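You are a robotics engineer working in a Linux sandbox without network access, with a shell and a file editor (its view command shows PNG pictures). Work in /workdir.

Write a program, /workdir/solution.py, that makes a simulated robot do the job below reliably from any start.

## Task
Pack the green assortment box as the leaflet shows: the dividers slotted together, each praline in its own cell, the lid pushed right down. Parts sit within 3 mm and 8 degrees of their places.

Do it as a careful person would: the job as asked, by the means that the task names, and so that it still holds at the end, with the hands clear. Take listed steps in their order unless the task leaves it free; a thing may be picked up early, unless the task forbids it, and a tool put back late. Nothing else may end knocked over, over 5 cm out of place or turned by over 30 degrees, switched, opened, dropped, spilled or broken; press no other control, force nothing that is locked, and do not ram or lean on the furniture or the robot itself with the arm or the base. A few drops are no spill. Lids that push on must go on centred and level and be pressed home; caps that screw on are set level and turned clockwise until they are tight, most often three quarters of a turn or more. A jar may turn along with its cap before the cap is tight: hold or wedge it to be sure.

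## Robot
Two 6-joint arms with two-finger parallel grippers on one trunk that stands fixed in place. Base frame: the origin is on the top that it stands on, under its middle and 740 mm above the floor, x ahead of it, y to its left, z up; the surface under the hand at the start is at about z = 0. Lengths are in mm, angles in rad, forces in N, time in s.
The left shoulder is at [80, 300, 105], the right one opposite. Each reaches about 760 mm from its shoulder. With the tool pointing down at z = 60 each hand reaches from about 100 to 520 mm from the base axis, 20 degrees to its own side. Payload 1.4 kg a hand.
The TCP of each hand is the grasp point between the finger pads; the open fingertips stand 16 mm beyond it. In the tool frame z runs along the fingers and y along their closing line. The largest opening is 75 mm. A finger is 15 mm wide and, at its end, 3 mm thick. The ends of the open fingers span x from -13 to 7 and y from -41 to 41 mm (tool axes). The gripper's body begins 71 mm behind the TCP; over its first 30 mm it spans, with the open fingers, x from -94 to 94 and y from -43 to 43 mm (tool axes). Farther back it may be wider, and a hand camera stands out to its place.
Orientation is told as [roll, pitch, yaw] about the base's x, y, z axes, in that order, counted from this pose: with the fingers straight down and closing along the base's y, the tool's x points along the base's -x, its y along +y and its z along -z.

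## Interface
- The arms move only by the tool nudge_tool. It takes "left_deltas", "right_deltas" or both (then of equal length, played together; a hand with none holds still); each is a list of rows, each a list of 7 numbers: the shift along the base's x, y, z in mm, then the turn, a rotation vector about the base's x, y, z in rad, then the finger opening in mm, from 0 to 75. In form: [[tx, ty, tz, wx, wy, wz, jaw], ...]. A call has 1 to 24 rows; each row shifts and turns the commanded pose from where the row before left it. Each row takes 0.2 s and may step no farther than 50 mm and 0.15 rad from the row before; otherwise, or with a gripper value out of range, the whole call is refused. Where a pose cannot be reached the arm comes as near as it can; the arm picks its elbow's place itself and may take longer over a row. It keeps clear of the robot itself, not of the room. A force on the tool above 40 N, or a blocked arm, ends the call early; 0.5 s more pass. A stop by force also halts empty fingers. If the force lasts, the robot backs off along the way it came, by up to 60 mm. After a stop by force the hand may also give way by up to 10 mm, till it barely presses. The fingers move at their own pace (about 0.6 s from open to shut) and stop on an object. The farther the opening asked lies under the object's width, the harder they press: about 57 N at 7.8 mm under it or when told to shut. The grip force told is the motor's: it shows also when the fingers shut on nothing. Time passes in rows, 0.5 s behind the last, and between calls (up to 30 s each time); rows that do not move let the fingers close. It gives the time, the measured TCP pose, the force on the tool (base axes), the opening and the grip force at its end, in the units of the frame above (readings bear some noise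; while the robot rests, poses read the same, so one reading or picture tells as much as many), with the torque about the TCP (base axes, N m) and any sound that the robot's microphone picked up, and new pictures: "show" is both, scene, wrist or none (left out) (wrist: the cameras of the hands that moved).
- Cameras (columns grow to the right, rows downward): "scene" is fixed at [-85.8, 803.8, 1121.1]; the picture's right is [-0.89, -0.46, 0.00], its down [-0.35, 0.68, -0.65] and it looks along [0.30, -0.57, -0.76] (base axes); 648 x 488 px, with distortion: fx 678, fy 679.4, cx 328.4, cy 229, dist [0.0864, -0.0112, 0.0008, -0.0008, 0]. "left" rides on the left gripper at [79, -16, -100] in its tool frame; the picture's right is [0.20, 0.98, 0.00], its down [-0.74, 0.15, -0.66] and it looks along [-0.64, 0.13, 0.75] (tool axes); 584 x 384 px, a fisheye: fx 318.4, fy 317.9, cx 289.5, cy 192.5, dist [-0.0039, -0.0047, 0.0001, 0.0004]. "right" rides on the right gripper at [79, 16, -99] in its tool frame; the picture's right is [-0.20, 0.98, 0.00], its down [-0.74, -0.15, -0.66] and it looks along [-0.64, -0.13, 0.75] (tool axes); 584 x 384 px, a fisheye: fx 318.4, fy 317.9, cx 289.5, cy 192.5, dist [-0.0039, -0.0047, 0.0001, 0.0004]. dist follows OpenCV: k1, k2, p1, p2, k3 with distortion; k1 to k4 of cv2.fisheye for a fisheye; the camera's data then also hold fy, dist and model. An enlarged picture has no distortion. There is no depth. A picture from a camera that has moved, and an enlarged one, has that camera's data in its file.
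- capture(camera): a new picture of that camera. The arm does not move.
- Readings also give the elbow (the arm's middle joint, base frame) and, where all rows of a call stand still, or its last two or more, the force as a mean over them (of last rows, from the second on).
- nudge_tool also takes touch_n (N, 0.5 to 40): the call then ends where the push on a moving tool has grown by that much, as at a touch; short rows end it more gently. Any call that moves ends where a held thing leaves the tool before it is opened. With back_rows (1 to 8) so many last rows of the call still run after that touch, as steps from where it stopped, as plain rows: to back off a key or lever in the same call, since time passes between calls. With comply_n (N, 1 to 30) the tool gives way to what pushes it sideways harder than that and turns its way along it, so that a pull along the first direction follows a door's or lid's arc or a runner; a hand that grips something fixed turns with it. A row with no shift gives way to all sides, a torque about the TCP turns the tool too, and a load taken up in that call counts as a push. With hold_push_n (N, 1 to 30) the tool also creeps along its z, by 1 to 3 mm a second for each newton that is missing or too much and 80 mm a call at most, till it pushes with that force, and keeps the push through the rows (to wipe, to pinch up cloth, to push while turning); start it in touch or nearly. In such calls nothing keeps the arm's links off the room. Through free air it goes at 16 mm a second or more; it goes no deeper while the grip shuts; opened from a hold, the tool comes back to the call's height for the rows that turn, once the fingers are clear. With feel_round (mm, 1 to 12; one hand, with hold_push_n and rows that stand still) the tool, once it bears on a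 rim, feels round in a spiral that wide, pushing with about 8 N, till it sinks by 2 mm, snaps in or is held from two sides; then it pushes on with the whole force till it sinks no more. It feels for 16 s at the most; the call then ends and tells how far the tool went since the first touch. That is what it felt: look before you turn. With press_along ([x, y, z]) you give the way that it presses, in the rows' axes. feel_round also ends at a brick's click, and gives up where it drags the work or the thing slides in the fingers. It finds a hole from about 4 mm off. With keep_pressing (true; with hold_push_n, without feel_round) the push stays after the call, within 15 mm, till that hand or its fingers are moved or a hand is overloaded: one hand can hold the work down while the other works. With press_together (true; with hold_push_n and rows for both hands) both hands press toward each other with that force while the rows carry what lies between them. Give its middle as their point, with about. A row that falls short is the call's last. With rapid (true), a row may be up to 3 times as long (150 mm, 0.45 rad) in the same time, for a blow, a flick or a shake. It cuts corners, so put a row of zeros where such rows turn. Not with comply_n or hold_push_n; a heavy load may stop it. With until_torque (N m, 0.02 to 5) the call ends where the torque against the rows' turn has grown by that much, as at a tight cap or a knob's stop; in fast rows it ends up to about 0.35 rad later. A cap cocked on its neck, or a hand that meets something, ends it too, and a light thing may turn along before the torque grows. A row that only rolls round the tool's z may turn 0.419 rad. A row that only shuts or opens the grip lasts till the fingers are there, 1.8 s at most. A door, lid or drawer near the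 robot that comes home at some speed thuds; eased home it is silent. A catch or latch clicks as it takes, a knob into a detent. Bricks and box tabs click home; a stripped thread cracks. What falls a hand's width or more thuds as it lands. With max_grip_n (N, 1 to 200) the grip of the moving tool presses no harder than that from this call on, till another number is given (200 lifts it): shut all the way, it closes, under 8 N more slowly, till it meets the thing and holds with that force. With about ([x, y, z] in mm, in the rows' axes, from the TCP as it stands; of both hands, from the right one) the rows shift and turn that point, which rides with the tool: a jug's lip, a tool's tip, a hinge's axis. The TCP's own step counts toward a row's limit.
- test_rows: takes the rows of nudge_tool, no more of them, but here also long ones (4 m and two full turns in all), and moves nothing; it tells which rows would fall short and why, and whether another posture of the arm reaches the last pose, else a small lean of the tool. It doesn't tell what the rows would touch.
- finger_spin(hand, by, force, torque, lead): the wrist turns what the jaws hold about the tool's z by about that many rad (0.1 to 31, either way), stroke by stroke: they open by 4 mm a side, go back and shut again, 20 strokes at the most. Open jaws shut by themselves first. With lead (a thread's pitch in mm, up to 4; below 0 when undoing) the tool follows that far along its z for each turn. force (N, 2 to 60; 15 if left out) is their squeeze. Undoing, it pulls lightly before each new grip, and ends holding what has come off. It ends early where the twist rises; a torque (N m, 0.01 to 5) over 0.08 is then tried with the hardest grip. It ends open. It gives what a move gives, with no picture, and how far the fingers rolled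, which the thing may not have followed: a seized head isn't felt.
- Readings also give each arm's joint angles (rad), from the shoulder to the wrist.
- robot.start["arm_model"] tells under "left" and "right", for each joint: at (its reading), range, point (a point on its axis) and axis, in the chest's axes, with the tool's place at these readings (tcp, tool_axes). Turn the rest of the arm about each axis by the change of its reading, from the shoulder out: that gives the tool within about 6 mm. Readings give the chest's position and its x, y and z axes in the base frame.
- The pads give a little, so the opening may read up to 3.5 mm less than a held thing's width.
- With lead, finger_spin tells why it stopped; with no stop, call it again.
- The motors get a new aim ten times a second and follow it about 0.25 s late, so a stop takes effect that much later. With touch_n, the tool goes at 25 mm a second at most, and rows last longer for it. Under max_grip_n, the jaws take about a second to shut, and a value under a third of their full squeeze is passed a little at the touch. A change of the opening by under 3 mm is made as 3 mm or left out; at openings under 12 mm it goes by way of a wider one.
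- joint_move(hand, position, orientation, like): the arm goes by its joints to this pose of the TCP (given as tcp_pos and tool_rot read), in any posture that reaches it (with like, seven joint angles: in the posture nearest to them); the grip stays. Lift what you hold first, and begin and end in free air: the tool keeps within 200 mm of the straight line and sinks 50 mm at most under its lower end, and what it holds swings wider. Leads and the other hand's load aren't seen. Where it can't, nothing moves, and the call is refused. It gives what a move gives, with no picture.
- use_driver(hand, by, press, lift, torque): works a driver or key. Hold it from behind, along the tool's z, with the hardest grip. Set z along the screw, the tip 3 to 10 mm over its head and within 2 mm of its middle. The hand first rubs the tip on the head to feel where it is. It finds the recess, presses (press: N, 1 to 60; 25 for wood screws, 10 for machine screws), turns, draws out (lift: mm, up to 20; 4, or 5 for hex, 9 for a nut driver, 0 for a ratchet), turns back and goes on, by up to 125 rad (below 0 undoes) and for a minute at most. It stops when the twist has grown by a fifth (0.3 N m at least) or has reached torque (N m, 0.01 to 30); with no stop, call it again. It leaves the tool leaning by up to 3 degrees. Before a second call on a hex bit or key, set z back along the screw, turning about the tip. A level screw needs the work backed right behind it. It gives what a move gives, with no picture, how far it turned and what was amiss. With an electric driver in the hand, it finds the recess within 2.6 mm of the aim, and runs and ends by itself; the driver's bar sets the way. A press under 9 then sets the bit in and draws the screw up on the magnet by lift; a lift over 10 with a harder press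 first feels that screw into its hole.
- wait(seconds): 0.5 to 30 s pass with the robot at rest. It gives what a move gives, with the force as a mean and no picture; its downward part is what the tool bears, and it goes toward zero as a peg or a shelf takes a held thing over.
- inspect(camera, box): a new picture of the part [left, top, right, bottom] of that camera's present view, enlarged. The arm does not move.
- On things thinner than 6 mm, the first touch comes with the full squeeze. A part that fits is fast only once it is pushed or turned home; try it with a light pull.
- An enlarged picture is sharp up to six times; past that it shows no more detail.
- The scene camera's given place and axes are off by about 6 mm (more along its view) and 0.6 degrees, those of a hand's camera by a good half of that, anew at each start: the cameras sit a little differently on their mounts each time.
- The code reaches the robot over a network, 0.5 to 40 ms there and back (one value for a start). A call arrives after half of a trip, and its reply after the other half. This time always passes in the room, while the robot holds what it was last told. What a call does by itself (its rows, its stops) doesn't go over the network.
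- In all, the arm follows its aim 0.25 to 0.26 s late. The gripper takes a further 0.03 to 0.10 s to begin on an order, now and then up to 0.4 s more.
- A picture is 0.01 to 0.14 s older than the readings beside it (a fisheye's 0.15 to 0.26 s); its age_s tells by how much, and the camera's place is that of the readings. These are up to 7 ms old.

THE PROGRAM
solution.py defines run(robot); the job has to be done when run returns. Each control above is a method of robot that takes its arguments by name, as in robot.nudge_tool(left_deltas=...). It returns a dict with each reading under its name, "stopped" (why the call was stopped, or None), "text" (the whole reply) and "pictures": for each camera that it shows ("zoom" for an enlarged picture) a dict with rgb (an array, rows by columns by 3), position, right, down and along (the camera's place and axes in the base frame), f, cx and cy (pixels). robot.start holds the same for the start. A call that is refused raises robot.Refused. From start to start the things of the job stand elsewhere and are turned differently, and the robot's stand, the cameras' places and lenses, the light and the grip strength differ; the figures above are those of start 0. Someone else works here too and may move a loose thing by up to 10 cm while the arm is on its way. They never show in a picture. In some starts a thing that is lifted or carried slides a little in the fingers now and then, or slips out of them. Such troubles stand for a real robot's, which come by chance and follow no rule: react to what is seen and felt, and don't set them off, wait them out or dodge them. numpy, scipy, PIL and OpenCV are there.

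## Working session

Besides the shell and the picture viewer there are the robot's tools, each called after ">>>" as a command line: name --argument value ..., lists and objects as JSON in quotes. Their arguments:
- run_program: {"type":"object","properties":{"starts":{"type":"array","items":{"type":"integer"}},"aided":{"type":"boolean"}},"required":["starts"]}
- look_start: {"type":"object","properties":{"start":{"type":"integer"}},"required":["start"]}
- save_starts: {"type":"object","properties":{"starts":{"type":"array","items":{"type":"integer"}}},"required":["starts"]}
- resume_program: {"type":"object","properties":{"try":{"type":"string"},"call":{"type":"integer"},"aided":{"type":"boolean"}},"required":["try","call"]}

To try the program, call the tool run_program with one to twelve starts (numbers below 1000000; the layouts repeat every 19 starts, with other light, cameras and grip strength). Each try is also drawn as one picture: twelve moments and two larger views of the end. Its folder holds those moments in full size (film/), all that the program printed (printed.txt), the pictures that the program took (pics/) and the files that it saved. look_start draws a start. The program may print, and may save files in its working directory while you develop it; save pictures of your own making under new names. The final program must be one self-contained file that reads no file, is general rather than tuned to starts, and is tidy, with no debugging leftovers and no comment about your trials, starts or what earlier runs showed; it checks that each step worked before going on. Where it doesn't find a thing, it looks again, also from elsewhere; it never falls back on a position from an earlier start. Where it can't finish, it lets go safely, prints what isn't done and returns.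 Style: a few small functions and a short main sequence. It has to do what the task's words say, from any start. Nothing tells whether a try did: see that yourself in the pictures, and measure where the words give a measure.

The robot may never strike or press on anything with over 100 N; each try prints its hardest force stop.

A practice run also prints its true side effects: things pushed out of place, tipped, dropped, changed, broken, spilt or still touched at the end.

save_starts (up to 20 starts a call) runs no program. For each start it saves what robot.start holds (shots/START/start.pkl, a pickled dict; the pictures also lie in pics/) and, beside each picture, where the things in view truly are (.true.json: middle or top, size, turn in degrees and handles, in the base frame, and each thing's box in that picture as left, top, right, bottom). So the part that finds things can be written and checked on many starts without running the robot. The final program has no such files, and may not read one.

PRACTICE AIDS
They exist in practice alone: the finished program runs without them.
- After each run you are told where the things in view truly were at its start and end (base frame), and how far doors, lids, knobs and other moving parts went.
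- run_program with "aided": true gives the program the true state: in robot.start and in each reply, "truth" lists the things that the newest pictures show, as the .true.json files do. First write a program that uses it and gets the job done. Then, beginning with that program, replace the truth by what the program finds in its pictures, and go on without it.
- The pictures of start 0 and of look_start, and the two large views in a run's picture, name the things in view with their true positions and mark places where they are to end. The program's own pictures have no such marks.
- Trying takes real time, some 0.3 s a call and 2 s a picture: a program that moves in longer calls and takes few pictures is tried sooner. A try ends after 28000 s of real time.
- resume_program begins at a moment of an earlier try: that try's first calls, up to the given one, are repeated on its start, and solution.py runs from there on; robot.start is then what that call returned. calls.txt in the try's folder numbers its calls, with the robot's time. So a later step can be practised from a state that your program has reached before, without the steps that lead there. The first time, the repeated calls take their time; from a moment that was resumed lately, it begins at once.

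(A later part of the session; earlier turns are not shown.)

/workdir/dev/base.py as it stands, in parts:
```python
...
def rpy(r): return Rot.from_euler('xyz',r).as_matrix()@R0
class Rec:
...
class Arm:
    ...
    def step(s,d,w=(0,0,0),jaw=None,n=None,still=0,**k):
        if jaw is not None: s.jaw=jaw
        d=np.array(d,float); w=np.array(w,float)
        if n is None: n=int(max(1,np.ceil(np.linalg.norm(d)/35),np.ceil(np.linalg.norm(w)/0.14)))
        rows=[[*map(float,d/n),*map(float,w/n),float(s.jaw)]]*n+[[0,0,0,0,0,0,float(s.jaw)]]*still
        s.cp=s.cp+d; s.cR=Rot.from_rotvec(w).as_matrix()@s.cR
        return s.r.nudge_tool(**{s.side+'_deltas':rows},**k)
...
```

```bash
cd /workdir; head -60 runs/005_start0/printed.txt | cut -c1-200; cat > dev/mont.py <<'EOF'
import sys,pickle,cv2,numpy as np
def pics(log):
    out=[]
    for i,(n,k,o) in enumerate(log):
        for c,p in (o.get('pictures') or {}).items(): out.append((i,c,p))
    return out
def mont(ims,cols=3,w=584,h=400,fn='/workdir/tmp/a.png'):
    t=[]
    for im in ims:
        s=min(w/im.shape[1],h/im.shape[0]); im=cv2.resize(im,None,fx=s,fy=s,interpolation=cv2.INTER_AREA if s<1 else cv2.INTER_CUBIC)
        c=np.zeros((h,w,3),np.uint8); c[:im.shape[0],:im.shape[1]]=im[:h,:w]; t.append(c)
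    while len(t)%cols: t.append(np.zeros_like(t[0]))
    cv2.imwrite(fn,np.vstack([np.hstack(t[i:i+cols]) for i in range(0,len(t),cols)]))
if __name__=='__main__':
    log=pickle.load(open(sys.argv[1]+'/log.pkl','rb'))
    P=pics(log)
    sel=eval('P['+sys.argv[2]+']') if len(sys.argv)>2 and ':' in sys.argv[2] else [P[i] for i in eval('['+sys.argv[2]+']')] if len(sys.argv)>2 else P
    ims=[]
    for i,c,p in sel:
        im=p['rgb'][:,:,::-1].copy(); cv2.putText(im,f'{[id(q[2]) for q in P].index(id(p))} call{i} {c}',(5,20),0,.6,(0,255,255),2); ims.append(im)
    cols=int(sys.argv[3]) if len(sys.argv)>3 else 3
    mont(ims,cols); print(len(P))
EOF
python3 dev/mont.py runs/005_start0 3:
```

```text
zero t 0.8 p [400.9 291.8 115.6] p-c [ 0.1 -0.3  0. ] R-c [-0.11 -0.   -0.  ] F [-0.3, -0.7, 0.1] gap 74.9 0.1 
time: 0.8
left_tcp_pos: [400.9, 291.8, 115.6]
left_tool_rot: [-0.021, -0.009, 0.009]
left_contact_force: [-0.3, -0.7, 0.1]
left_mean force: [0.13, -0.01, 0.04]
left_wrist_torque: [-0.02, 0.0, -0.01]
left_finger_gap: 74.9
left_grasp_force: 0.1
left_joint angles: [0.012, 0.433, 0.0, 1.333, 1.367, 1.552, 0.021]
left_elbow: [191.0, 298.0, 345.0]
right_tcp_pos: [399.9, -292.3, 122.4]
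right_tool_rot: [0.017, 0.006, -0.009]
right_contact_force: [-0.7, -0.7, 0.5]
right_mean force: [0.16, 0.13, -0.05]
right_wrist_torque: [0.02, -0.01, 0.0]
right_finger_gap: 74.9
right_grasp_force: 0.1
right_joint angles: [0.01, 0.445, 0.0, 1.292, 1.41, 1.553, 0.019]
right_elbow: [192.9, -298.1, 342.9]
left joints allow a turn about the tool's z of: [2.094, -2.094]
chest position: [0.0, -0.1, 104.9]
chest axes: [[1.0, 0.0, 0.0], [0.0, 1.0, 0.0], [0.0, 0.0, 1.0]]
up t 1.7 p [405.5 291.8 156.8] p-c [ 4.7 -0.3  1.2] R-c [-0.09 -2.52 -0.  ] F [-7.0, -0.2, -4.3] gap 74.9 0.2 
go t 4.2 p [304.3 -26.   99.3] p-c [ 0.  -2.3  0.5] R-c [-2.19 -0.75 -0.98] F [-8.2, 7.8, -4.8] gap 74.9 0.1 
go t 4.9 p [305.3 -23.8 100.2] p-c [-3.7 -2.1  0.7] R-c [-2.02  0.07 -0.97] F [-4.5, 5.3, -2.9] gap 74.9 0.1 
go t 5.6 p [307.8 -23.7 102.3] p-c [-4.9 -1.8  3. ] R-c [-1.86 -0.01 -0.89] F [-7.1, 9.3, -5.2] gap 74.9 0.0 
go t 6.3 p [309.  -24.3 102. ] p-c [-4.9 -2.1  5. ] R-c [-1.76 -0.19 -0.77] F [-9.5, 9.5, -4.2] gap 74.9 0.0 
ax0 1 t 7.1 p [309.6 -24.9 102.1] p-c [-5.3 -2.7  5.1] R-c [-1.84 -0.22 -0.66] F [-8.2, 9.3, -4.0] gap 74.9 0.1 
ax0 1 t 7.8 p [310.7 -25.8 101.2] p-c [-5.2 -3.6  4.2] R-c [-1.89 -0.32 -0.66] F [-8.4, 8.6, -5.0] gap 74.9 0.1 
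ax0 1 t 8.5 p [311.8 -26.4 101. ] p-c [-5.1 -4.2  4. ] R-c [-1.95 -0.42 -0.61] F [-7.8, 9.4, -5.4] gap 74.9 0.0 
ax0 1 t 9.4 p [312.7 -26.  100.9] p-c [-5.2 -3.8  3.9] R-c [-2.   -0.4  -0.43] F [-6.3, 6.3, -2.5] gap 74.9 0.1 
ax0 1 t 10.2 p [313.6 -25.6 100.8] p-c [-5.3 -3.4  3.8] R-c [-2.05 -0.5  -0.32] F [-5.3, 6.1, -1.6] gap 74.9 0.0 
ax0 1 t 10.9 p [314.3 -25.3 100.9] p-c [-5.6 -3.1  3.9] R-c [-2.05 -0.5  -0.32] F [-8.8, 8.5, -4.0] gap 74.9 0.0 
ax0 -1 t 11.6 p [314.3 -25.4 100.9] p-c [-4.6 -3.2  3.9] R-c [-2.05 -0.5  -0.32] F [-7.3, 8.1, -3.9] gap 74.9 0.1 
ax0 -1 t 12.3 p [314.3 -25.4 101. ] p-c [-3.6 -3.2  4. ] R-c [-2.1  -0.47 -0.32] F [-5.9, 6.9, -3.2] gap 74.9 0.1 
ax0 -1 t 13.0 p [314.3 -25.5 101. ] p-c [-2.6 -3.3  4. ] R-c [-2.1  -0.47 -0.32] F [-5.8, 6.2, -2.0] gap 74.9 0.0 
ax0 -1 t 13.7 p [314.  -25.7 101. ] p-c [-1.9 -3.5  4. ] R-c [-2.1  -0.47 -0.32] F [-4.7, 4.2, -3.0] gap 74.9 0.0 
ax0 -1 t 14.7 p [313.9 -25.8 101. ] p-c [-1.  -3.6  4. ] R-c [-2.05 -0.5  -0.32] F [-4.1, 5.3, -2.2] gap 74.9 0.2 
ax0 -1 t 15.4 p [313.2 -26.  101.1] p-c [-0.7 -3.8  4.1] R-c [-2.05 -0.5  -0.44] F [-4.3, 5.0, -2.3] gap 74.9 0.0 
ax1 1 t 16.1 p [313.5 -25.9 101.1] p-c [-0.4 -4.7  4.1] R-c [-2.05 -0.5  -0.32] F [-1.9, 2.5, -0.2] gap 74.9 0.1 
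ax1 1 t 16.8 p [313.7 -25.7 101. ] p-c [-0.2 -5.5  4. ] R-c [-2.05 -0.5  -0.32] F [0.5, -1.4, 1.8] gap 74.9 0.1 
ax1 1 t 17.5 p [313.3 -24.7  99.7] p-c [-0.6 -5.5  2.7] R-c [-1.82 -0.3  -0.32] F [2.7, -3.6, 2.7] gap 74.9 0.0 
ax1 1 t 18.2 p [313.4 -24.3  99.7] p-c [-0.5 -6.1  2.7] R-c [-1.79 -0.25 -0.26] F [0.4, -1.5, 1.9] gap 74.9 0.0 
ax1 1 t 19.0 p [312.9 -23.4  98.1] p-c [-1.  -6.2  1.1] R-c [-1.43 -0.06 -0.26] F [4.0, -4.8, 2.2] gap 74.9 0.0 
ax1 1 t 19.7 p [310.9 -21.   95. ] p-c [-3.  -4.8 -2. ] R-c [-0.77  0.57 -0.25] F [3.4, -6.1, 2.4] gap 74.9 0.0 
ax1 -1 t 20.4 p [310.6 -20.7  95. ] p-c [-3.3 -3.5 -2. ] R-c [-0.74  0.62 -0.25] F [-0.8, -0.1, 0.0] gap 74.9 0.0 
ax1 -1 t 21.1 p [310.5 -20.6  95. ] p-c [-3.4 -2.4 -2. ] R-c [-0.74  0.62 -0.25] F [-2.9, 4.5, -2.0] gap 74.9 0.0 
ax1 -1 t 21.8 p [310.3 -21.   95.2] p-c [-3.6 -1.8 -1.8] R-c [-0.74  0.62 -0.25] F [-4.7, 6.0, -4.9] gap 74.9 0.0 
ax1 -1 t 22.6 p [310.4 -21.   95.2] p-c [-3.5 -0.8 -1.8] R-c [-0.74  0.62 -0.25] F [-5.8, 5.9, -3.7] gap 74.9 0.0 
ax1 -1 t 23.3 p [311.3 -22.2  96.8] p-c [-2.6 -1.  -0.2] R-c [-1.01  0.24 -0.31] F [-5.8, 7.5, -4.4] gap 74.9 0.1 
ax1 -1 t 24.0 p [312.1 -24.   98.6] p-c [-1.8 -1.8  1.6] R-c [-1.43 -0.05 -0.37] F [-7.5, 8.3, -4.1] gap 74.9 0.1 
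ax2 1 t 24.7 p [312.2 -24.   98.6] p-c [-1.7 -1.8  0.6] R-c [-1.43 -0.05 -0.37] F [-6.0, 6.5, -4.5] gap 74.9 0.0 
ax2 1 t 25.5 p [312.4 -24.3 100.1] p-c [-1.5 -2.1  1.1] R-c [-1.61 -0.15 -0.32] F [-6.5, 7.2, -4.4] gap 74.9 0.1 
ax2 1 t 26.3 p [312.2 -23.9 100.2] p-c [-1.7 -1.7  0.2] R-c [-1.45 -0.11 -0.31] F [-6.3, 7.6, -4.5] gap 74.9 0.1 
ax2 1 t 27.0 p [312.3 -23.7 100.1] p-c [-1.6 -1.5 -0.9] R-c [-1.55 -0.05 -0.26] F [-1.9, 2.5, -1.2] gap 74.9 0.1 
ax2 1 t 27.7 p [312.3 -23.7 100.1] p-c [-1.6 -1.5 -1.9] R-c [-1.55 -0.05 -0.26] F [-1.1, 2.7, -0.9] gap 74.9 0.1 
ax2 1 t 28.4 p [311.9 -23.8 100.2] p-c [-2.  -1.6 -2.8] R-c [-1.55 -0.05 -0.37] F [-3.6, 3.5, -2.0] gap 74.9 0.0 
ax2 -1 t 29.1 p [312.1 -23.7 100.1] p-c [-1.8 -1.5 -1.9] R-c [-1.48 -0.16 -0.32] F [-5.7, 5.8, -3.8] gap 74.9 0.0 
ax2 -1 t 29.9 p [312.3 -23.8 100.1] p-c [-1.6 -1.6 -0.9] R-c [-1.55 -0.05 -0.26] F [-4.3, 4.6, -2.0] gap 74.9 0.0 
13
```

View /workdir/tmp/a.png

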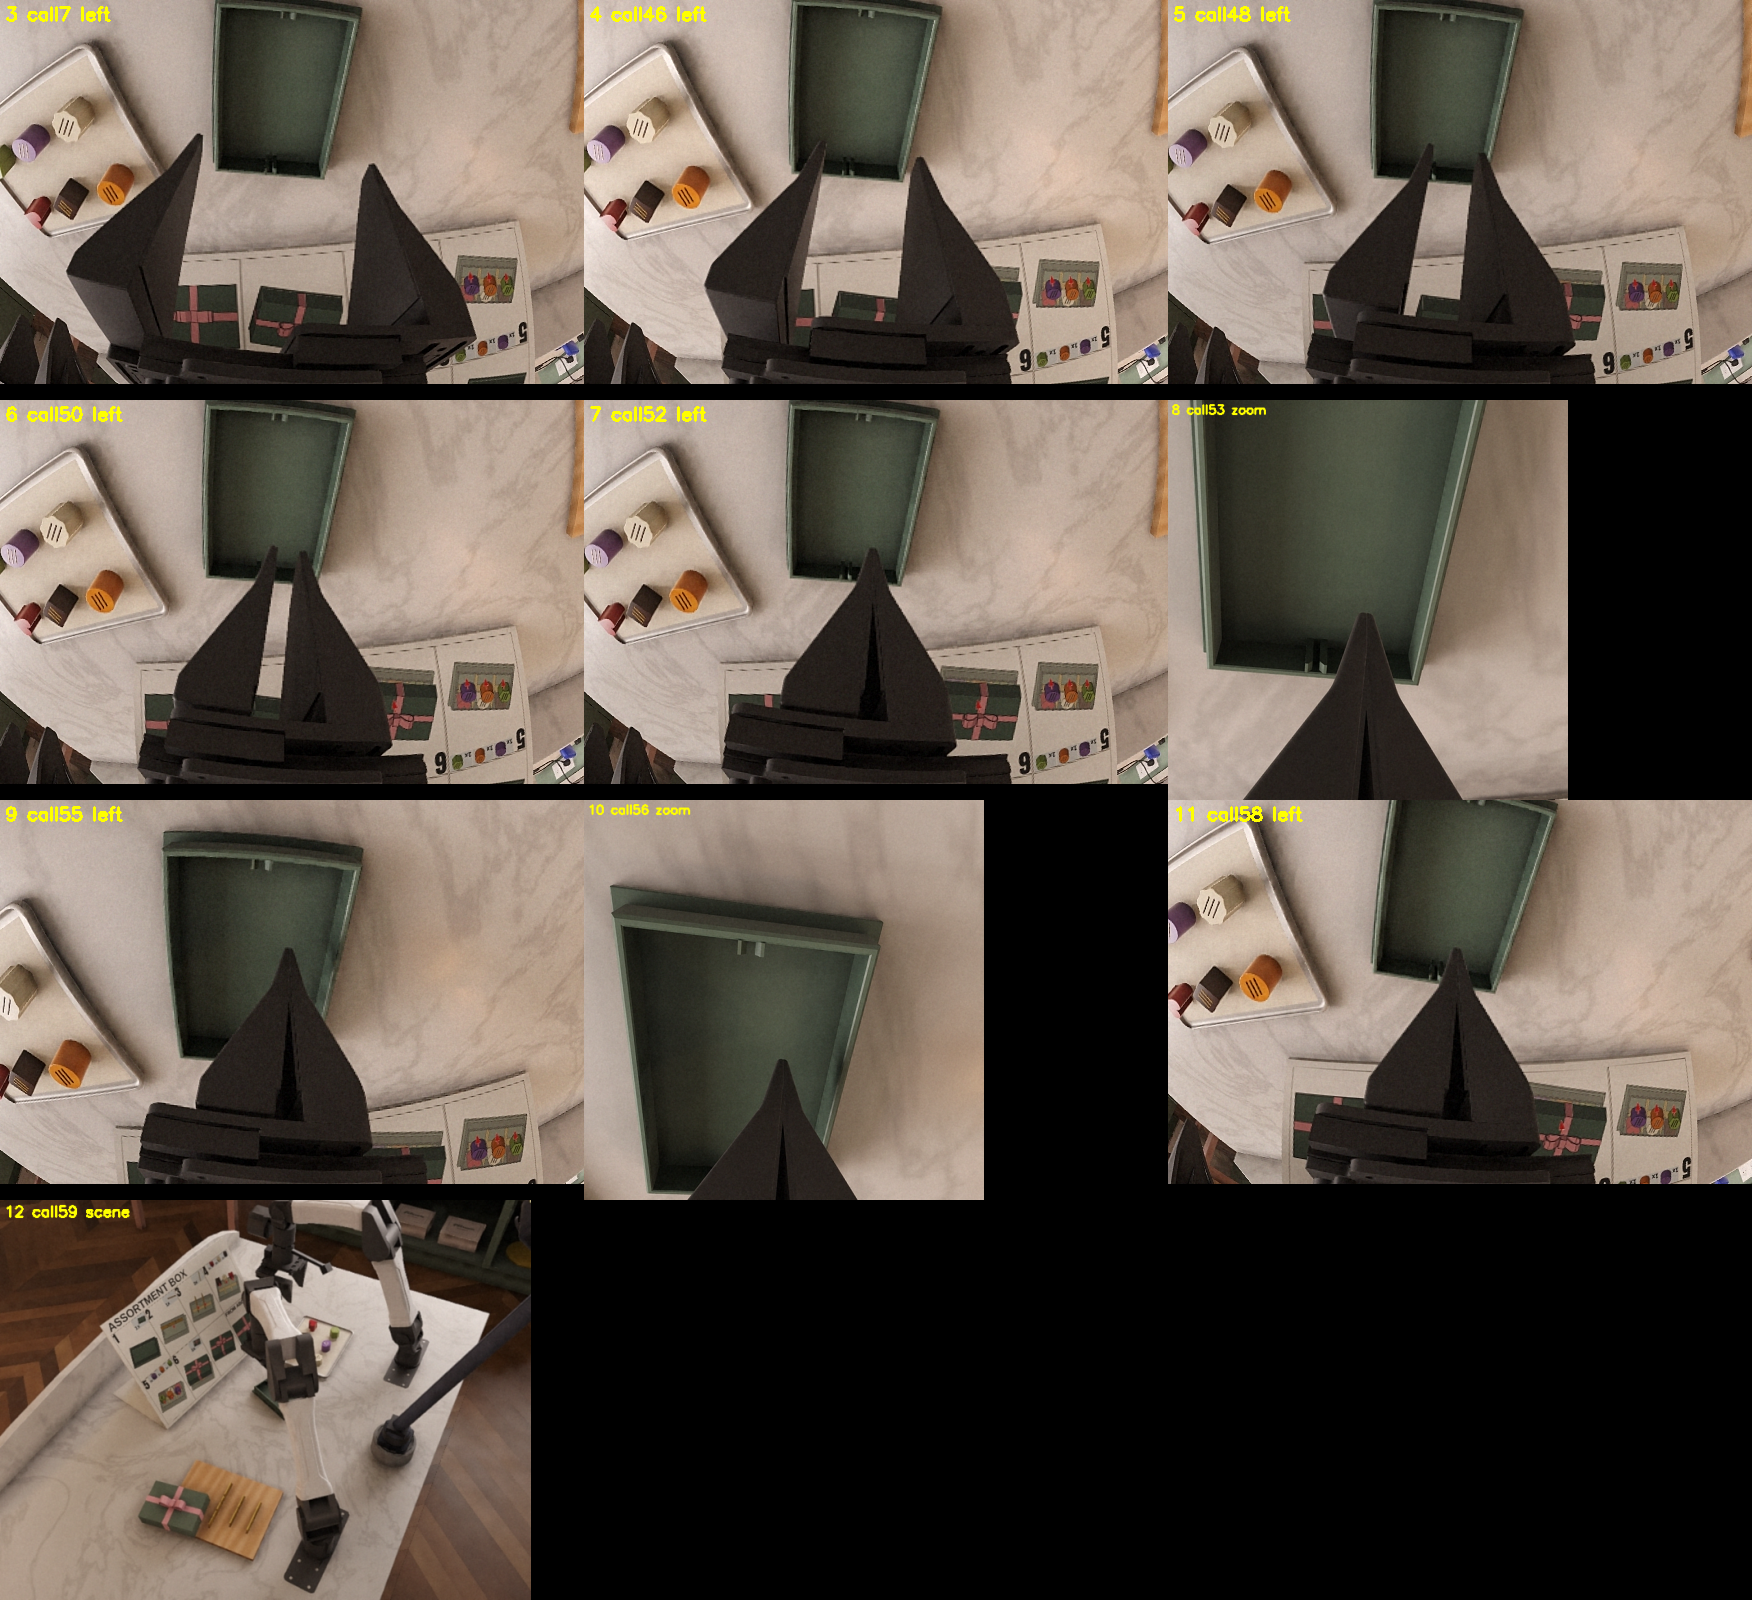

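```bash
cd /workdir; cat >> dev/base.py <<'EOF'
class Kin:
    def __init__(s,start,side):
        m=start['arm_model'][side]; k=[0,1,3,4,5,6]; s.k=k
        c=np.array(start['chest position'])
        s.at=np.array(m['at'])[k]; s.pt=np.array(m['point'])[k]+c; s.ax=np.array(m['axis'])[k]; s.ax/=np.linalg.norm(s.ax,axis=1)[:,None]
        s.rng=np.array(m['range'])[k]
        s.tcp=np.array(m['tcp'])+c; s.Rt=Rot.from_matrix(np.array(m['tool_axes']).T).as_matrix()
    def fk(s,q):
        R=np.eye(3); t=np.zeros(3); P=[];A=[]
        for j in range(6):
            P.append(R@s.pt[j]+t); A.append(R@s.ax[j])
            Q=Rot.from_rotvec(s.ax[j]*(q[j]-s.at[j])).as_matrix()
            t=t+R@(s.pt[j]-Q@s.pt[j]); R=R@Q
        p=R@s.tcp+t; P=np.array(P);A=np.array(A)
        return p,R@s.Rt,np.vstack([np.cross(A,p-P).T,A.T])
    def ik(s,p,R,q):
        q=np.array(q,float)
        for _ in range(30):
            a,B,J=s.fk(q); e=np.r_[p-a,Rot.from_matrix(R@B.T).as_rotvec()]
            d=np.linalg.solve(J,e); q+=d*min(1,0.4/max(1e-9,abs(d).max()))
            if abs(d).max()<1e-7: break
        return q
EOF
cat > dev/an1.py <<'EOF'
import sys; sys.path.insert(0,'/workdir/dev')
from base import *
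log=pickle.load(open(sys.argv[1]+'/log.pkl','rb'))
st=log[0][2]; K=Kin(st,'left')
cp=np.array(st['left_tcp_pos']); cR=rpy(st['left_tool_rot'])
for n,k,o in log[1:]:
    if n!='nudge_tool': continue
    for r in k['left_deltas']:
        cp=cp+r[:3]; cR=Rot.from_rotvec(r[3:6]).as_matrix()@cR
    q=np.array(o['left_joint angles'])[K.k]
    p,R,J=K.fk(q)
    qm=K.ik(np.array(o['left_tcp_pos']),rpy(o['left_tool_rot']),q)
    qc=K.ik(cp,cR,q)
    tau=J.T@np.r_[np.array(o['left_contact_force'])/1000,o['left_wrist_torque']]
    print(np.round(qm*1000).astype(int),'fkerr',(p-o['left_tcp_pos']).round(1),'c-q',np.round((qc-qm)*1000,1),'tau',tau)
print(log[-3][2]['text'])
EOF
python3 dev/an1.py runs/005_start0
```

```text
[  11  433 1332 1367 1550   20] fkerr [-0.1 -0.  -0.4] c-q [ 0.1 -0.4  0.5 -0.1  2.   0.1] tau [ 0.25 -0.04  0.05  0.07 -0.14  0.02]
[  11  431 1163 1494 1551   20] fkerr [-0.1 -0.1 -0.4] c-q [ -0.2  24.9 -25.   44.1   1.1  -0.1] tau [ 0.16  0.9   2.1   1.42 -0.04 -0.03]
[ 878  750  898 1498 1543  361] fkerr [ 0.2 -0.2 -0.1] c-q [  0.3  41.6 -64.5  60.2  13.9  17.8] tau [ 0.91  1.81  3.11  2.38 -0.08 -0.27]
[ 878  753  889 1511 1561  379] fkerr [-0.1 -0.   0.2] c-q [ -2.3  42.  -67.   51.4  23.2  15.2] tau [ 0.25  1.08  1.9   1.47 -0.07 -0.2 ]
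[ 878  750  883 1510 1574  380] fkerr [ 0.2 -0.1  0. ] c-q [ -4.8  44.3 -61.9  42.8  20.5  11. ] tau [ 0.07  1.96  3.27  2.51  0.06 -0.29]
[ 877  755  875 1510 1574  379] fkerr [-0.  -0.5 -0.1] c-q [ -6.3  41.8 -49.2  33.3  17.    7.4] tau [ 0.78  1.61  3.42  2.99 -0.23 -0.23]
[ 877  758  869 1512 1574  381] fkerr [-0.2 -0.3  0.1] c-q [ -7.4  42.8 -50.5  34.9  17.6   4.3] tau [ 0.4   1.45  3.11  2.68 -0.11 -0.24]
[ 877  763  864 1511 1575  380] fkerr [ 0.3 -0.1  0.2] c-q [ -8.8  42.1 -52.8  39.6  16.9   3. ] tau [ 0.66  1.89  3.26  2.58 -0.18 -0.24]
[ 876  768  856 1511 1575  381] fkerr [ 0.  -0.5  0.2] c-q [ -9.6  42.2 -53.6  42.1  16.2   1.1] tau [ 0.22  2.06  3.39  2.63  0.01 -0.24]
[ 873  769  856 1511 1574  381] fkerr [ 0.1 -0.1 -0.4] c-q [ -8.5  46.  -60.7  45.8  17.2  -0.8] tau [ 0.5   0.92  2.14  1.93 -0.22 -0.15]
[ 871  767  858 1508 1575  381] fkerr [-0.  -0.2 -0.4] c-q [ -8.2  51.9 -71.3  52.3  16.5  -2.5] tau [ 0.24  0.59  1.82  1.8  -0.08 -0.19]
[ 869  769  855 1510 1575  379] fkerr [ 0.2 -0.3 -0.1] c-q [ -8.3  55.  -76.5  54.4  16.6  -2.5] tau [ 0.69  1.51  3.08  2.66 -0.25 -0.14]
[ 870  769  854 1510 1575  379] fkerr [ 0.2 -0.2 -0.1] c-q [ -6.7  49.9 -67.3  50.4  16.5  -1. ] tau [ 0.28  1.52  2.86  2.41 -0.05 -0.13]
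[ 869  769  854 1510 1574  379] fkerr [ 0.  -0.  -0.1] c-q [ -4.7  45.7 -59.6  47.2  17.4   1. ] tau [ 0.17  1.19  2.32  1.95 -0.04 -0.16]
[ 869  769  854 1510 1574  379] fkerr [ 0.2 -0.1 -0.3] c-q [ -3.2  40.7 -50.7  43.3  17.4   2.5] tau [ 0.33  0.74  1.98  1.88 -0.11 -0.14]
[ 870  769  854 1510 1574  380] fkerr [-0.2 -0.4 -0.3] c-q [ -2.3  36.5 -43.2  40.1  17.3   3.4] tau [ 0.47  1.08  1.71  1.26 -0.2  -0.06]
[ 871  770  853 1511 1575  381] fkerr [-0.1 -0.3 -0.3] c-q [ -1.3  31.5 -34.3  35.9  16.3   4.4] tau [ 0.06  0.79  1.65  1.42 -0.02 -0.19]
[ 872  768  855 1510 1575  380] fkerr [-0.  -0.6 -0.4] c-q [ -1.3  28.7 -29.   33.4  16.3   6.4] tau [ 0.17  0.82  1.64  1.38 -0.09 -0.13]
[ 872  769  854 1511 1575  382] fkerr [ 0.6  0.1 -0.4] c-q [ -1.9  23.1 -19.   29.1  16.3   3.9] tau [ 0.06 -0.02  0.54  0.63 -0.04 -0.14]
[ 871  768  855 1510 1575  381] fkerr [ 0.4 -0.1 -0.3] c-q [ -2.7  18.3 -11.1  25.8  16.4   3.1] tau [ 0.25 -0.79 -0.72 -0.34 -0.15 -0.02]
[ 870  768  861 1509 1575  380] fkerr [ 0.1 -0.4 -0.1] c-q [-3.4 13.4 -8.5 22.8 16.4  2.4] tau [ 0.05 -1.13 -1.49 -1.02 -0.16  0.06]
[ 869  768  862 1510 1575  380] fkerr [ 0.4  0.  -0.5] c-q [-3.8  8.7 -0.6 18.5 16.8  0.9] tau [ 0.28 -0.79 -0.7  -0.3  -0.24  0.02]
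[ 869  770  866 1511 1576  380] fkerr [0.1 0.1 0.1] c-q [-5.4  1.6  4.3 13.7 15.4 -0.6] tau [-0.07 -0.94 -1.72 -1.44 -0.12  0.09]
[ 869  770  881 1512 1575  380] fkerr [ 0.3 -0.2  0. ] c-q [-6.4 -3.3 -2.5  9.6 16.3 -1.6] tau [ 0.44 -1.   -1.86 -1.54 -0.4   0.16]
[ 869  769  883 1511 1575  380] fkerr [ 0.4 -0.3  0.1] c-q [ -4.9   2.8 -13.3  13.4  16.7  -0.1] tau [ 0.3  -0.01  0.07  0.09 -0.19 -0.  ]
[ 869  768  885 1511 1575  380] fkerr [ 0.2 -0.   0.2] c-q [ -3.5   8.5 -23.3  17.7  16.6   1.3] tau [-0.16  0.74  1.38  1.09  0.06 -0.16]
[ 870  770  882 1512 1575  381] fkerr [ 0.6  0.2 -0.2] c-q [ -3.   12.1 -28.8  19.6  16.6   1.8] tau [ 0.04  1.88  2.42  1.5   0.02 -0.17]
[ 870  770  881 1513 1575  381] fkerr [ 0.5  0.2 -0.2] c-q [ -1.4  16.7 -36.9  23.1  16.6   3.4] tau [ 0.44  1.43  2.31  1.72 -0.14 -0.17]
[ 871  770  873 1513 1577  381] fkerr [-0.2 -0.1 -0.4] c-q [ -1.   22.  -38.1  26.9  14.5   4.7] tau [ 0.02  1.68  2.67  1.97  0.07 -0.2 ]
[ 872  771  863 1513 1576  381] fkerr [0.4 0.  0.1] c-q [ -0.6  26.1 -36.7  30.3  15.2   6.1] tau [ 0.4   1.58  2.95  2.43 -0.09 -0.24]
[ 872  771  862 1514 1576  381] fkerr [0.3 0.  0.1] c-q [ -0.5  27.  -42.3  35.   15.2   6.3] tau [ 0.34  1.7   2.55  1.82 -0.06 -0.17]
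[ 871  770  858 1516 1576  381] fkerr [ 0.1  0.3 -0.2] c-q [ -0.2  29.7 -44.5  38.   15.9   5.5] tau [ 0.35  1.66  2.69  2.04 -0.06 -0.2 ]
[ 872  771  856 1519 1577  381] fkerr [ 0.2  0.1 -0.3] c-q [ -0.4  29.9 -48.8  39.6  14.8   5.4] tau [ 0.15  1.67  2.72  2.05 -0.04 -0.19]
[ 870  769  859 1517 1575  381] fkerr [ 0.1 -0.1 -0.2] c-q [  0.9  33.2 -59.2  47.3  16.7   5.6] tau [ 0.    0.43  0.8   0.65 -0.03 -0.08]
[ 870  769  859 1517 1575  381] fkerr [ 0.1 -0.1 -0.2] c-q [  0.9  34.7 -65.9  52.5  16.7   5.6] tau [-0.29  0.32  0.68  0.59  0.09 -0.12]
[ 871  768  861 1516 1575  380] fkerr [ 0.7 -0.3  0.1] c-q [ -0.1  37.1 -73.7  58.   16.7   6.6] tau [ 0.3   0.73  1.31  1.05 -0.15 -0.08]
[ 872  768  861 1516 1577  381] fkerr [ 0.5 -0.4  0.2] c-q [ -0.4  35.7 -67.4  53.2  14.5   5.3] tau [ 0.4   1.45  2.29  1.72 -0.13 -0.13]
[ 870  770  859 1517 1575  381] fkerr [ 0.3 -0.3  0.2] c-q [  0.7  32.8 -58.3  46.9  16.7   5.5] tau [ 0.29  0.74  1.56  1.36 -0.09 -0.15]
[ 871  771  856 1518 1575  380] fkerr [ 0.5 -0.2  0.2] c-q [  0.1  29.6 -48.8  40.5  16.7   6.8] tau [ 0.29  0.34  0.51  0.35 -0.15 -0.06]
[ 871  768  861 1515 1576  382] fkerr [ 0.4 -0.3  0.2] c-q [  0.3  31.3 -47.2  39.2  15.9   5.1] tau [-0.15 -0.23 -0.13 -0.    0.01 -0.04]
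[ 871  771  856 1517 1576  381] fkerr [0.2 0.1 0.2] c-q [  0.   27.  -35.7  32.   15.9   5.7] tau [ 0.09 -1.01 -0.88 -0.35 -0.14 -0.  ]
[ 870  772  855 1517 1576  381] fkerr [-0.2 -0.2 -0.2] c-q [  1.1  25.3 -29.   27.   15.9   5.8] tau [-0.15 -0.98 -0.89 -0.33 -0.02 -0.02]
[ 872  770  866 1513 1577  381] fkerr [0.1 0.1 0.2] c-q [ -0.8  26.5 -39.7  30.4  14.1   5.9] tau [ 0.05 -0.89 -1.21 -0.81 -0.14  0.02]
[ 870  770  874 1514 1575  382] fkerr [ 0.2 -0.4 -0.1] c-q [  1.   26.7 -48.2  29.9  16.5   4.7] tau [-0.08 -1.09 -1.49 -0.98 -0.1   0.02]
[ 872  771  872 1517 1576  382] fkerr [-0.2 -0.1 -0. ] c-q [ -0.5  25.5 -46.1  26.4  15.4   5.3] tau [ 0.    0.88  1.07  0.68 -0.05 -0.11]
[ 870  771  875 1513 1576  381] fkerr [0.3 0.4 0.4] c-q [  1.   26.1 -48.8  30.7  15.6   5.8] tau [-0.47 -0.65 -0.66 -0.29  0.1  -0.07]
[ 875  770 1118 1308 1575  382] fkerr [ 0.7 -0.2  0.4] c-q [  2.3 -15.4 -36.6   5.6  11.6  -0.5] tau [-0.22 -1.22 -3.09 -2.5  -0.07  0.15]
[ 839  832  869 1505 1520  444] fkerr [-0.1 -0.2 -0.3] c-q [-125.9  410.2 -800.1  757.4 -304.9  189.7] tau [ 0.46  1.25  2.43  2.    0.17 -0.27]
time: 43.9
left_tcp_pos: [314.2, -24.2, 74.1]
left_tool_rot: [-0.018, 0.08, -0.394]
left_contact_force: [-6.7, 7.1, -2.8]
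left_wrist_torque: [-0.04, -0.18, -0.09]
left_finger_gap: 0.0
left_grasp_force: 44.0
left_joint angles: [0.84, 0.833, 0.0, 0.869, 1.504, 1.52, 0.443]
left_elbow: [204.1, 139.8, 282.9]
left hand out of reach, approached as far as the arm can: row 2 (row 2: joint 4 at its end (1 is at the shoulder); short by 9.0 mm and 0.07 rad)
right_tcp_pos: [399.9, -292.3, 122.4]
right_tool_rot: [0.017, 0.006, -0.009]
right_contact_force: [0.0, -0.4, 0.3]
right_wrist_torque: [0.01, 0.01, -0.02]
right_finger_gap: 74.9
right_grasp_force: 0.0
right_joint angles: [0.01, 0.445, 0.0, 1.292, 1.41, 1.553, 0.019]
right_elbow: [193.2, -299.0, 342.9]
left joints allow a turn about the tool's z of: [0.175, -1.571]
chest position: [0.0, -0.1, 104.9]
chest axes: [[1.0, 0.0, 0.0], [0.0, 1.0, 0.0], [0.0, 0.0, 1.0]]
```

```bash
cd /workdir; cat > dev/ws.py <<'EOF'
import sys; sys.path.insert(0,'/workdir/dev')
from base import *
st=pickle.load(open('shots/0/start.pkl','rb')); K=Kin(st,'left')
for tilt in (0,5,10,20):
  print('tilt',tilt)
  for r in range(120,600,30):
    ok=[]
    for z in range(15,300,5):
        q=K.ik(np.array([60+r,300,z]),rpy([0,-np.radians(tilt),0]),K.at)
        p,R,J=K.fk(q)
        if np.linalg.norm(p-[60+r,300,z])<.5 and (q>K.rng[:,0]).all() and (q<K.rng[:,1]).all(): ok.append(z)
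    print(r,(min(ok),max(ok)) if ok else None,end='; ')
  print()
import json
for s in range(19):
    t={x['name']:x for x in json.load(open(f'shots/{s}/pics/000_scene.true.json'))['things']}
    b=np.array(t['assortment box']['centre'][:2]); l=np.array(t['assortment box lid']['centre'][:2])
    f=lambda b,y:(int(np.hypot(*(b-[60,y]))),int(np.degrees(np.arctan2(b[1]-y,b[0]-60))))
    print(s,'box L',f(b,300),'R',f(b,-300),'yaw',t['assortment box']['yaw'],'lid',f(l,300),t['assortment box lid']['yaw'])
EOF
python3 dev/ws.py
```

```text
tilt 0
120 (15, 155); 150 (15, 165); 180 (15, 175); 210 (15, 175); 240 (15, 175); 270 (15, 175); 300 (15, 165); 330 (15, 155); 360 (15, 140); 390 (15, 120); 420 (15, 90); 450 (15, 50); 480 None; 510 None; 540 None; 570 None; 
tilt 5
120 (15, 170); 150 (15, 180); 180 (15, 190); 210 (15, 195); 240 (15, 195); 270 (15, 195); 300 (15, 190); 330 (15, 180); 360 (15, 165); 390 (15, 150); 420 (15, 125); 450 (15, 90); 480 (15, 40); 510 None; 540 None; 570 None; 
tilt 10
120 (15, 180); 150 (15, 195); 180 (15, 205); 210 (15, 210); 240 (15, 215); 270 (15, 215); 300 (15, 210); 330 (15, 205); 360 (15, 195); 390 (15, 175); 420 (15, 155); 450 (15, 125); 480 (15, 85); 510 (15, 15); 540 None; 570 None; 
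tilt 20
120 (15, 210); 150 (15, 225); 180 (15, 240); 210 (15, 250); 240 (15, 255); 270 (15, 260); 300 (15, 255); 330 (15, 255); 360 (15, 245); 390 (15, 230); 420 (15, 215); 450 (15, 190); 480 (15, 160); 510 (15, 115); 540 (15, 55); 570 None; 
0 box L (408, -52) R (371, 47) yaw -22.0 lid (315, 14) 8.0
1 box L (364, -55) R (365, 55) yaw 126.0 lid (368, 8) 76.0
2 box L (465, -66) R (251, 43) yaw -69.0 lid (337, -34) -103.0
3 box L (372, -54) R (369, 53) yaw -70.0 lid (285, -8) -73.0
4 box L (413, -65) R (279, 52) yaw -7.0 lid (329, -18) -90.0
5 box L (296, -37) R (482, 60) yaw -51.0 lid (349, 15) -3.0
6 box L (357, -43) R (438, 53) yaw 150.0 lid (275, -5) -118.0
7 box L (347, -41) R (450, 54) yaw 59.0 lid (295, 10) -82.0
8 box L (405, -62) R (306, 51) yaw -148.0 lid (269, -8) -72.0
9 box L (476, -62) R (282, 38) yaw 119.0 lid (330, -12) -78.0
10 box L (353, -54) R (376, 56) yaw 130.0 lid (302, -7) -116.0
11 box L (351, -59) R (346, 58) yaw -72.0 lid (351, -22) -95.0
12 box L (385, -50) R (388, 51) yaw -47.0 lid (343, 0) -161.0
13 box L (390, -47) R (410, 49) yaw 78.0 lid (348, -21) -84.0
14 box L (294, -55) R (394, 64) yaw 171.0 lid (294, 1) -70.0
15 box L (330, -53) R (389, 59) yaw 5.0 lid (344, -16) 67.0
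16 box L (290, -32) R (507, 61) yaw -19.0 lid (307, 18) -79.0
17 box L (305, -58) R (373, 64) yaw -129.0 lid (299, -12) -114.0
18 box L (383, -52) R (375, 51) yaw -129.0 lid (348, 11) 144.0
```

```bash
cd /workdir; cat dev/base.py > solution.py; cat >> solution.py <<'EOF'
def run(robot):
    r=Rec(robot); A=[Arm(r,'left'),Arm(r,'right')]; K=[Kin(robot.start,a.side) for a in A]
    A[0].step([-60,-140,0]); A[0].step([-60,-60,-50]); A[1].step([-60,60,-40])
    qc=[k.ik(a.cp,a.cR,k.at) for a,k in zip(A,K)]
    out=[]
    def cmd(dq,still=0):
        kw={}
        for i,(a,k) in enumerate(zip(A,K)):
            qc[i]=qc[i]+dq
            p,R,_=k.fk(qc[i])
            kw[a.side+'_deltas']=[[*map(float,p-a.cp),*map(float,Rot.from_matrix(R@a.cR.T).as_rotvec()),75.]]+[[0,0,0,0,0,0,75.]]*still
            a.cp,a.cR=p,R
        r.nudge_tool(**kw)
        out.append([[qc[i].copy(),K[i].ik(a.p,a.R,qc[i]),np.array(r.last[a.side+'_joint angles'])[K[i].k],np.r_[r.last[a.side+'_contact_force'],r.last[a.side+'_wrist_torque']]] for i,a in enumerate(A)])
    cmd(np.zeros(6))
    for j in range(6):
        s=0.004 if j<3 else 0.006
        for sg in [1]*12+[-1]*24+[1]*18+[-1]*6:
            d=np.zeros(6); d[j]=sg*s; cmd(d)
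    pickle.dump(out,open('out.pkl','wb'))
EOF
cat > dev/plot.py <<'EOF'
import cv2,numpy as np
COL=[(0,0,220),(0,150,0),(220,0,0),(0,160,220),(200,0,200),(160,160,0),(0,0,0)]
def plot(series,w=600,h=300,title=''):
    im=np.full((h,w,3),255,np.uint8)
    series=[(np.arange(len(s)),s) if not isinstance(s,tuple) else s for s in series]
    X=np.concatenate([s[0] for s in series]); Y=np.concatenate([s[1] for s in series])
    x0,x1,y0,y1=X.min(),X.max()+1e-9,Y.min(),Y.max()+1e-9
    f=lambda x,y:np.stack([45+(np.array(x)-x0)/(x1-x0)*(w-55),h-20-(np.array(y)-y0)/(y1-y0)*(h-40)],-1).round().astype(np.int32)
    def ticks(a,b):
        s=10**np.floor(np.log10((b-a)/2.5)); s*= 5 if (b-a)/s>18 else 2 if (b-a)/s>9 else 1
        return np.arange(np.ceil(a/s),b/s)*s
    for t in ticks(y0,y1): p=f(x0,t); cv2.line(im,(45,p[1]),(w,p[1]),(220,220,220)); cv2.putText(im,f'{t:.4g}',(0,p[1]+4),0,.4,(0,0,0))
    for t in ticks(x0,x1): p=f(t,y0); cv2.line(im,(p[0],0),(p[0],h-20),(220,220,220)); cv2.putText(im,f'{t:.4g}',(p[0]-10,h-5),0,.4,(0,0,0))
    for i,(x,y) in enumerate(series):
        P=f(x,y); cv2.polylines(im,[P],False,COL[i%7],1,cv2.LINE_AA)
        if len(P)<150:
            for p in P: cv2.circle(im,tuple(p),2,COL[i%7],-1)
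    cv2.putText(im,title,(50,14),0,.5,(0,0,0))
    return im
def grid(ims,cols,fn='/workdir/tmp/a.png'):
    while len(ims)%cols: ims.append(np.zeros_like(ims[0]))
    cv2.imwrite(fn,np.vstack([np.hstack(ims[i:i+cols]) for i in range(0,len(ims),cols)]))
EOF
```

```text
(no output)
```

>>> run_program --starts '[0]'

```text
start 0: the program ran to its end; ended at 266 s after 364 calls; force stops 0; side effects: none; picture: runs/006_start0/film.png
truly, at the start (base frame, mm): assortment box middle [309.0, -24.0, 11.0], turned -22.0 degrees; long divider middle [286.0, 320.0, 14.0], turned -85.0 degrees; short divider middle [206.0, 313.0, 14.0], turned -85.0 degrees; short divider middle [246.0, 316.0, 14.0], turned -85.0 degrees; dark praline middle [339.0, -233.0, 16.0], turned -62.0 degrees; white praline middle [273.0, -173.0, 16.0], turned -130.0 degrees; raspberry praline middle [338.0, -293.0, 16.0], turned -45.0 degrees; pistachio praline middle [272.0, -293.0, 16.0], turned -96.0 degrees; orange praline middle [339.0, -173.0, 16.0], turned -79.0 degrees; violet praline middle [273.0, -233.0, 16.0], turned -113.0 degrees; assortment box lid middle [366.0, 378.0, 33.0], turned 8.0 degrees; praline tray middle [306.0, -233.0, 4.0], turned -90.0 degrees; divider rack middle [281.0, 319.0, 5.0], turned -85.0 degrees; leaflet middle [569.0, -24.0, 133.0], turned -100.0 degrees
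truly, at the end (base frame, mm): assortment box middle [309.0, -24.0, 11.0], turned -22.0 degrees; long divider middle [286.0, 320.0, 14.0], turned -85.0 degrees; short divider middle [206.0, 313.0, 14.0], turned -85.0 degrees; short divider middle [246.0, 316.0, 14.0], turned -85.0 degrees; dark praline middle [339.0, -233.0, 16.0], turned -62.0 degrees; white praline middle [273.0, -173.0, 16.0], turned -130.0 degrees; raspberry praline middle [338.0, -293.0, 16.0], turned -45.0 degrees; pistachio praline middle [272.0, -293.0, 16.0], turned -96.0 degrees; orange praline middle [339.0, -173.0, 16.0], turned -79.0 degrees; violet praline middle [273.0, -233.0, 16.0], turned -113.0 degrees; assortment box lid middle [366.0, 378.0, 33.0], turned 8.0 degrees; praline tray middle [306.0, -233.0, 4.0], turned -90.0 degrees; divider rack middle [281.0, 319.0, 5.0], turned -85.0 degrees; leaflet middle [569.0, -24.0, 133.0], turned -100.0 degrees
```

```bash
cd /workdir; cat > dev/an2.py <<'EOF'
import sys; sys.path.insert(0,'/workdir/dev')
from base import *; from plot import *
o=np.array(pickle.load(open(sys.argv[1]+'/out.pkl','rb')))
ims=[]
for j in range(6):
    s=o[1+60*j:61+60*j]
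    ims.append(plot([((s[:,a,0,j]-o[0,a,0,j])*1e3,(s[:,a,1,j]-o[0,a,0,j])*1e3) for a in (0,1)],title=f'joint {j+1}: q vs cmd'))
for j in range(6):
    ims.append(plot([(o[:,a,1,j]-o[:,a,0,j])*1e3 for a in (0,1)],title=f'joint {j+1}: q-cmd over calls'))
grid(ims,3)
EOF
python3 dev/an2.py runs/006_start0
```

```text
(no output)
```

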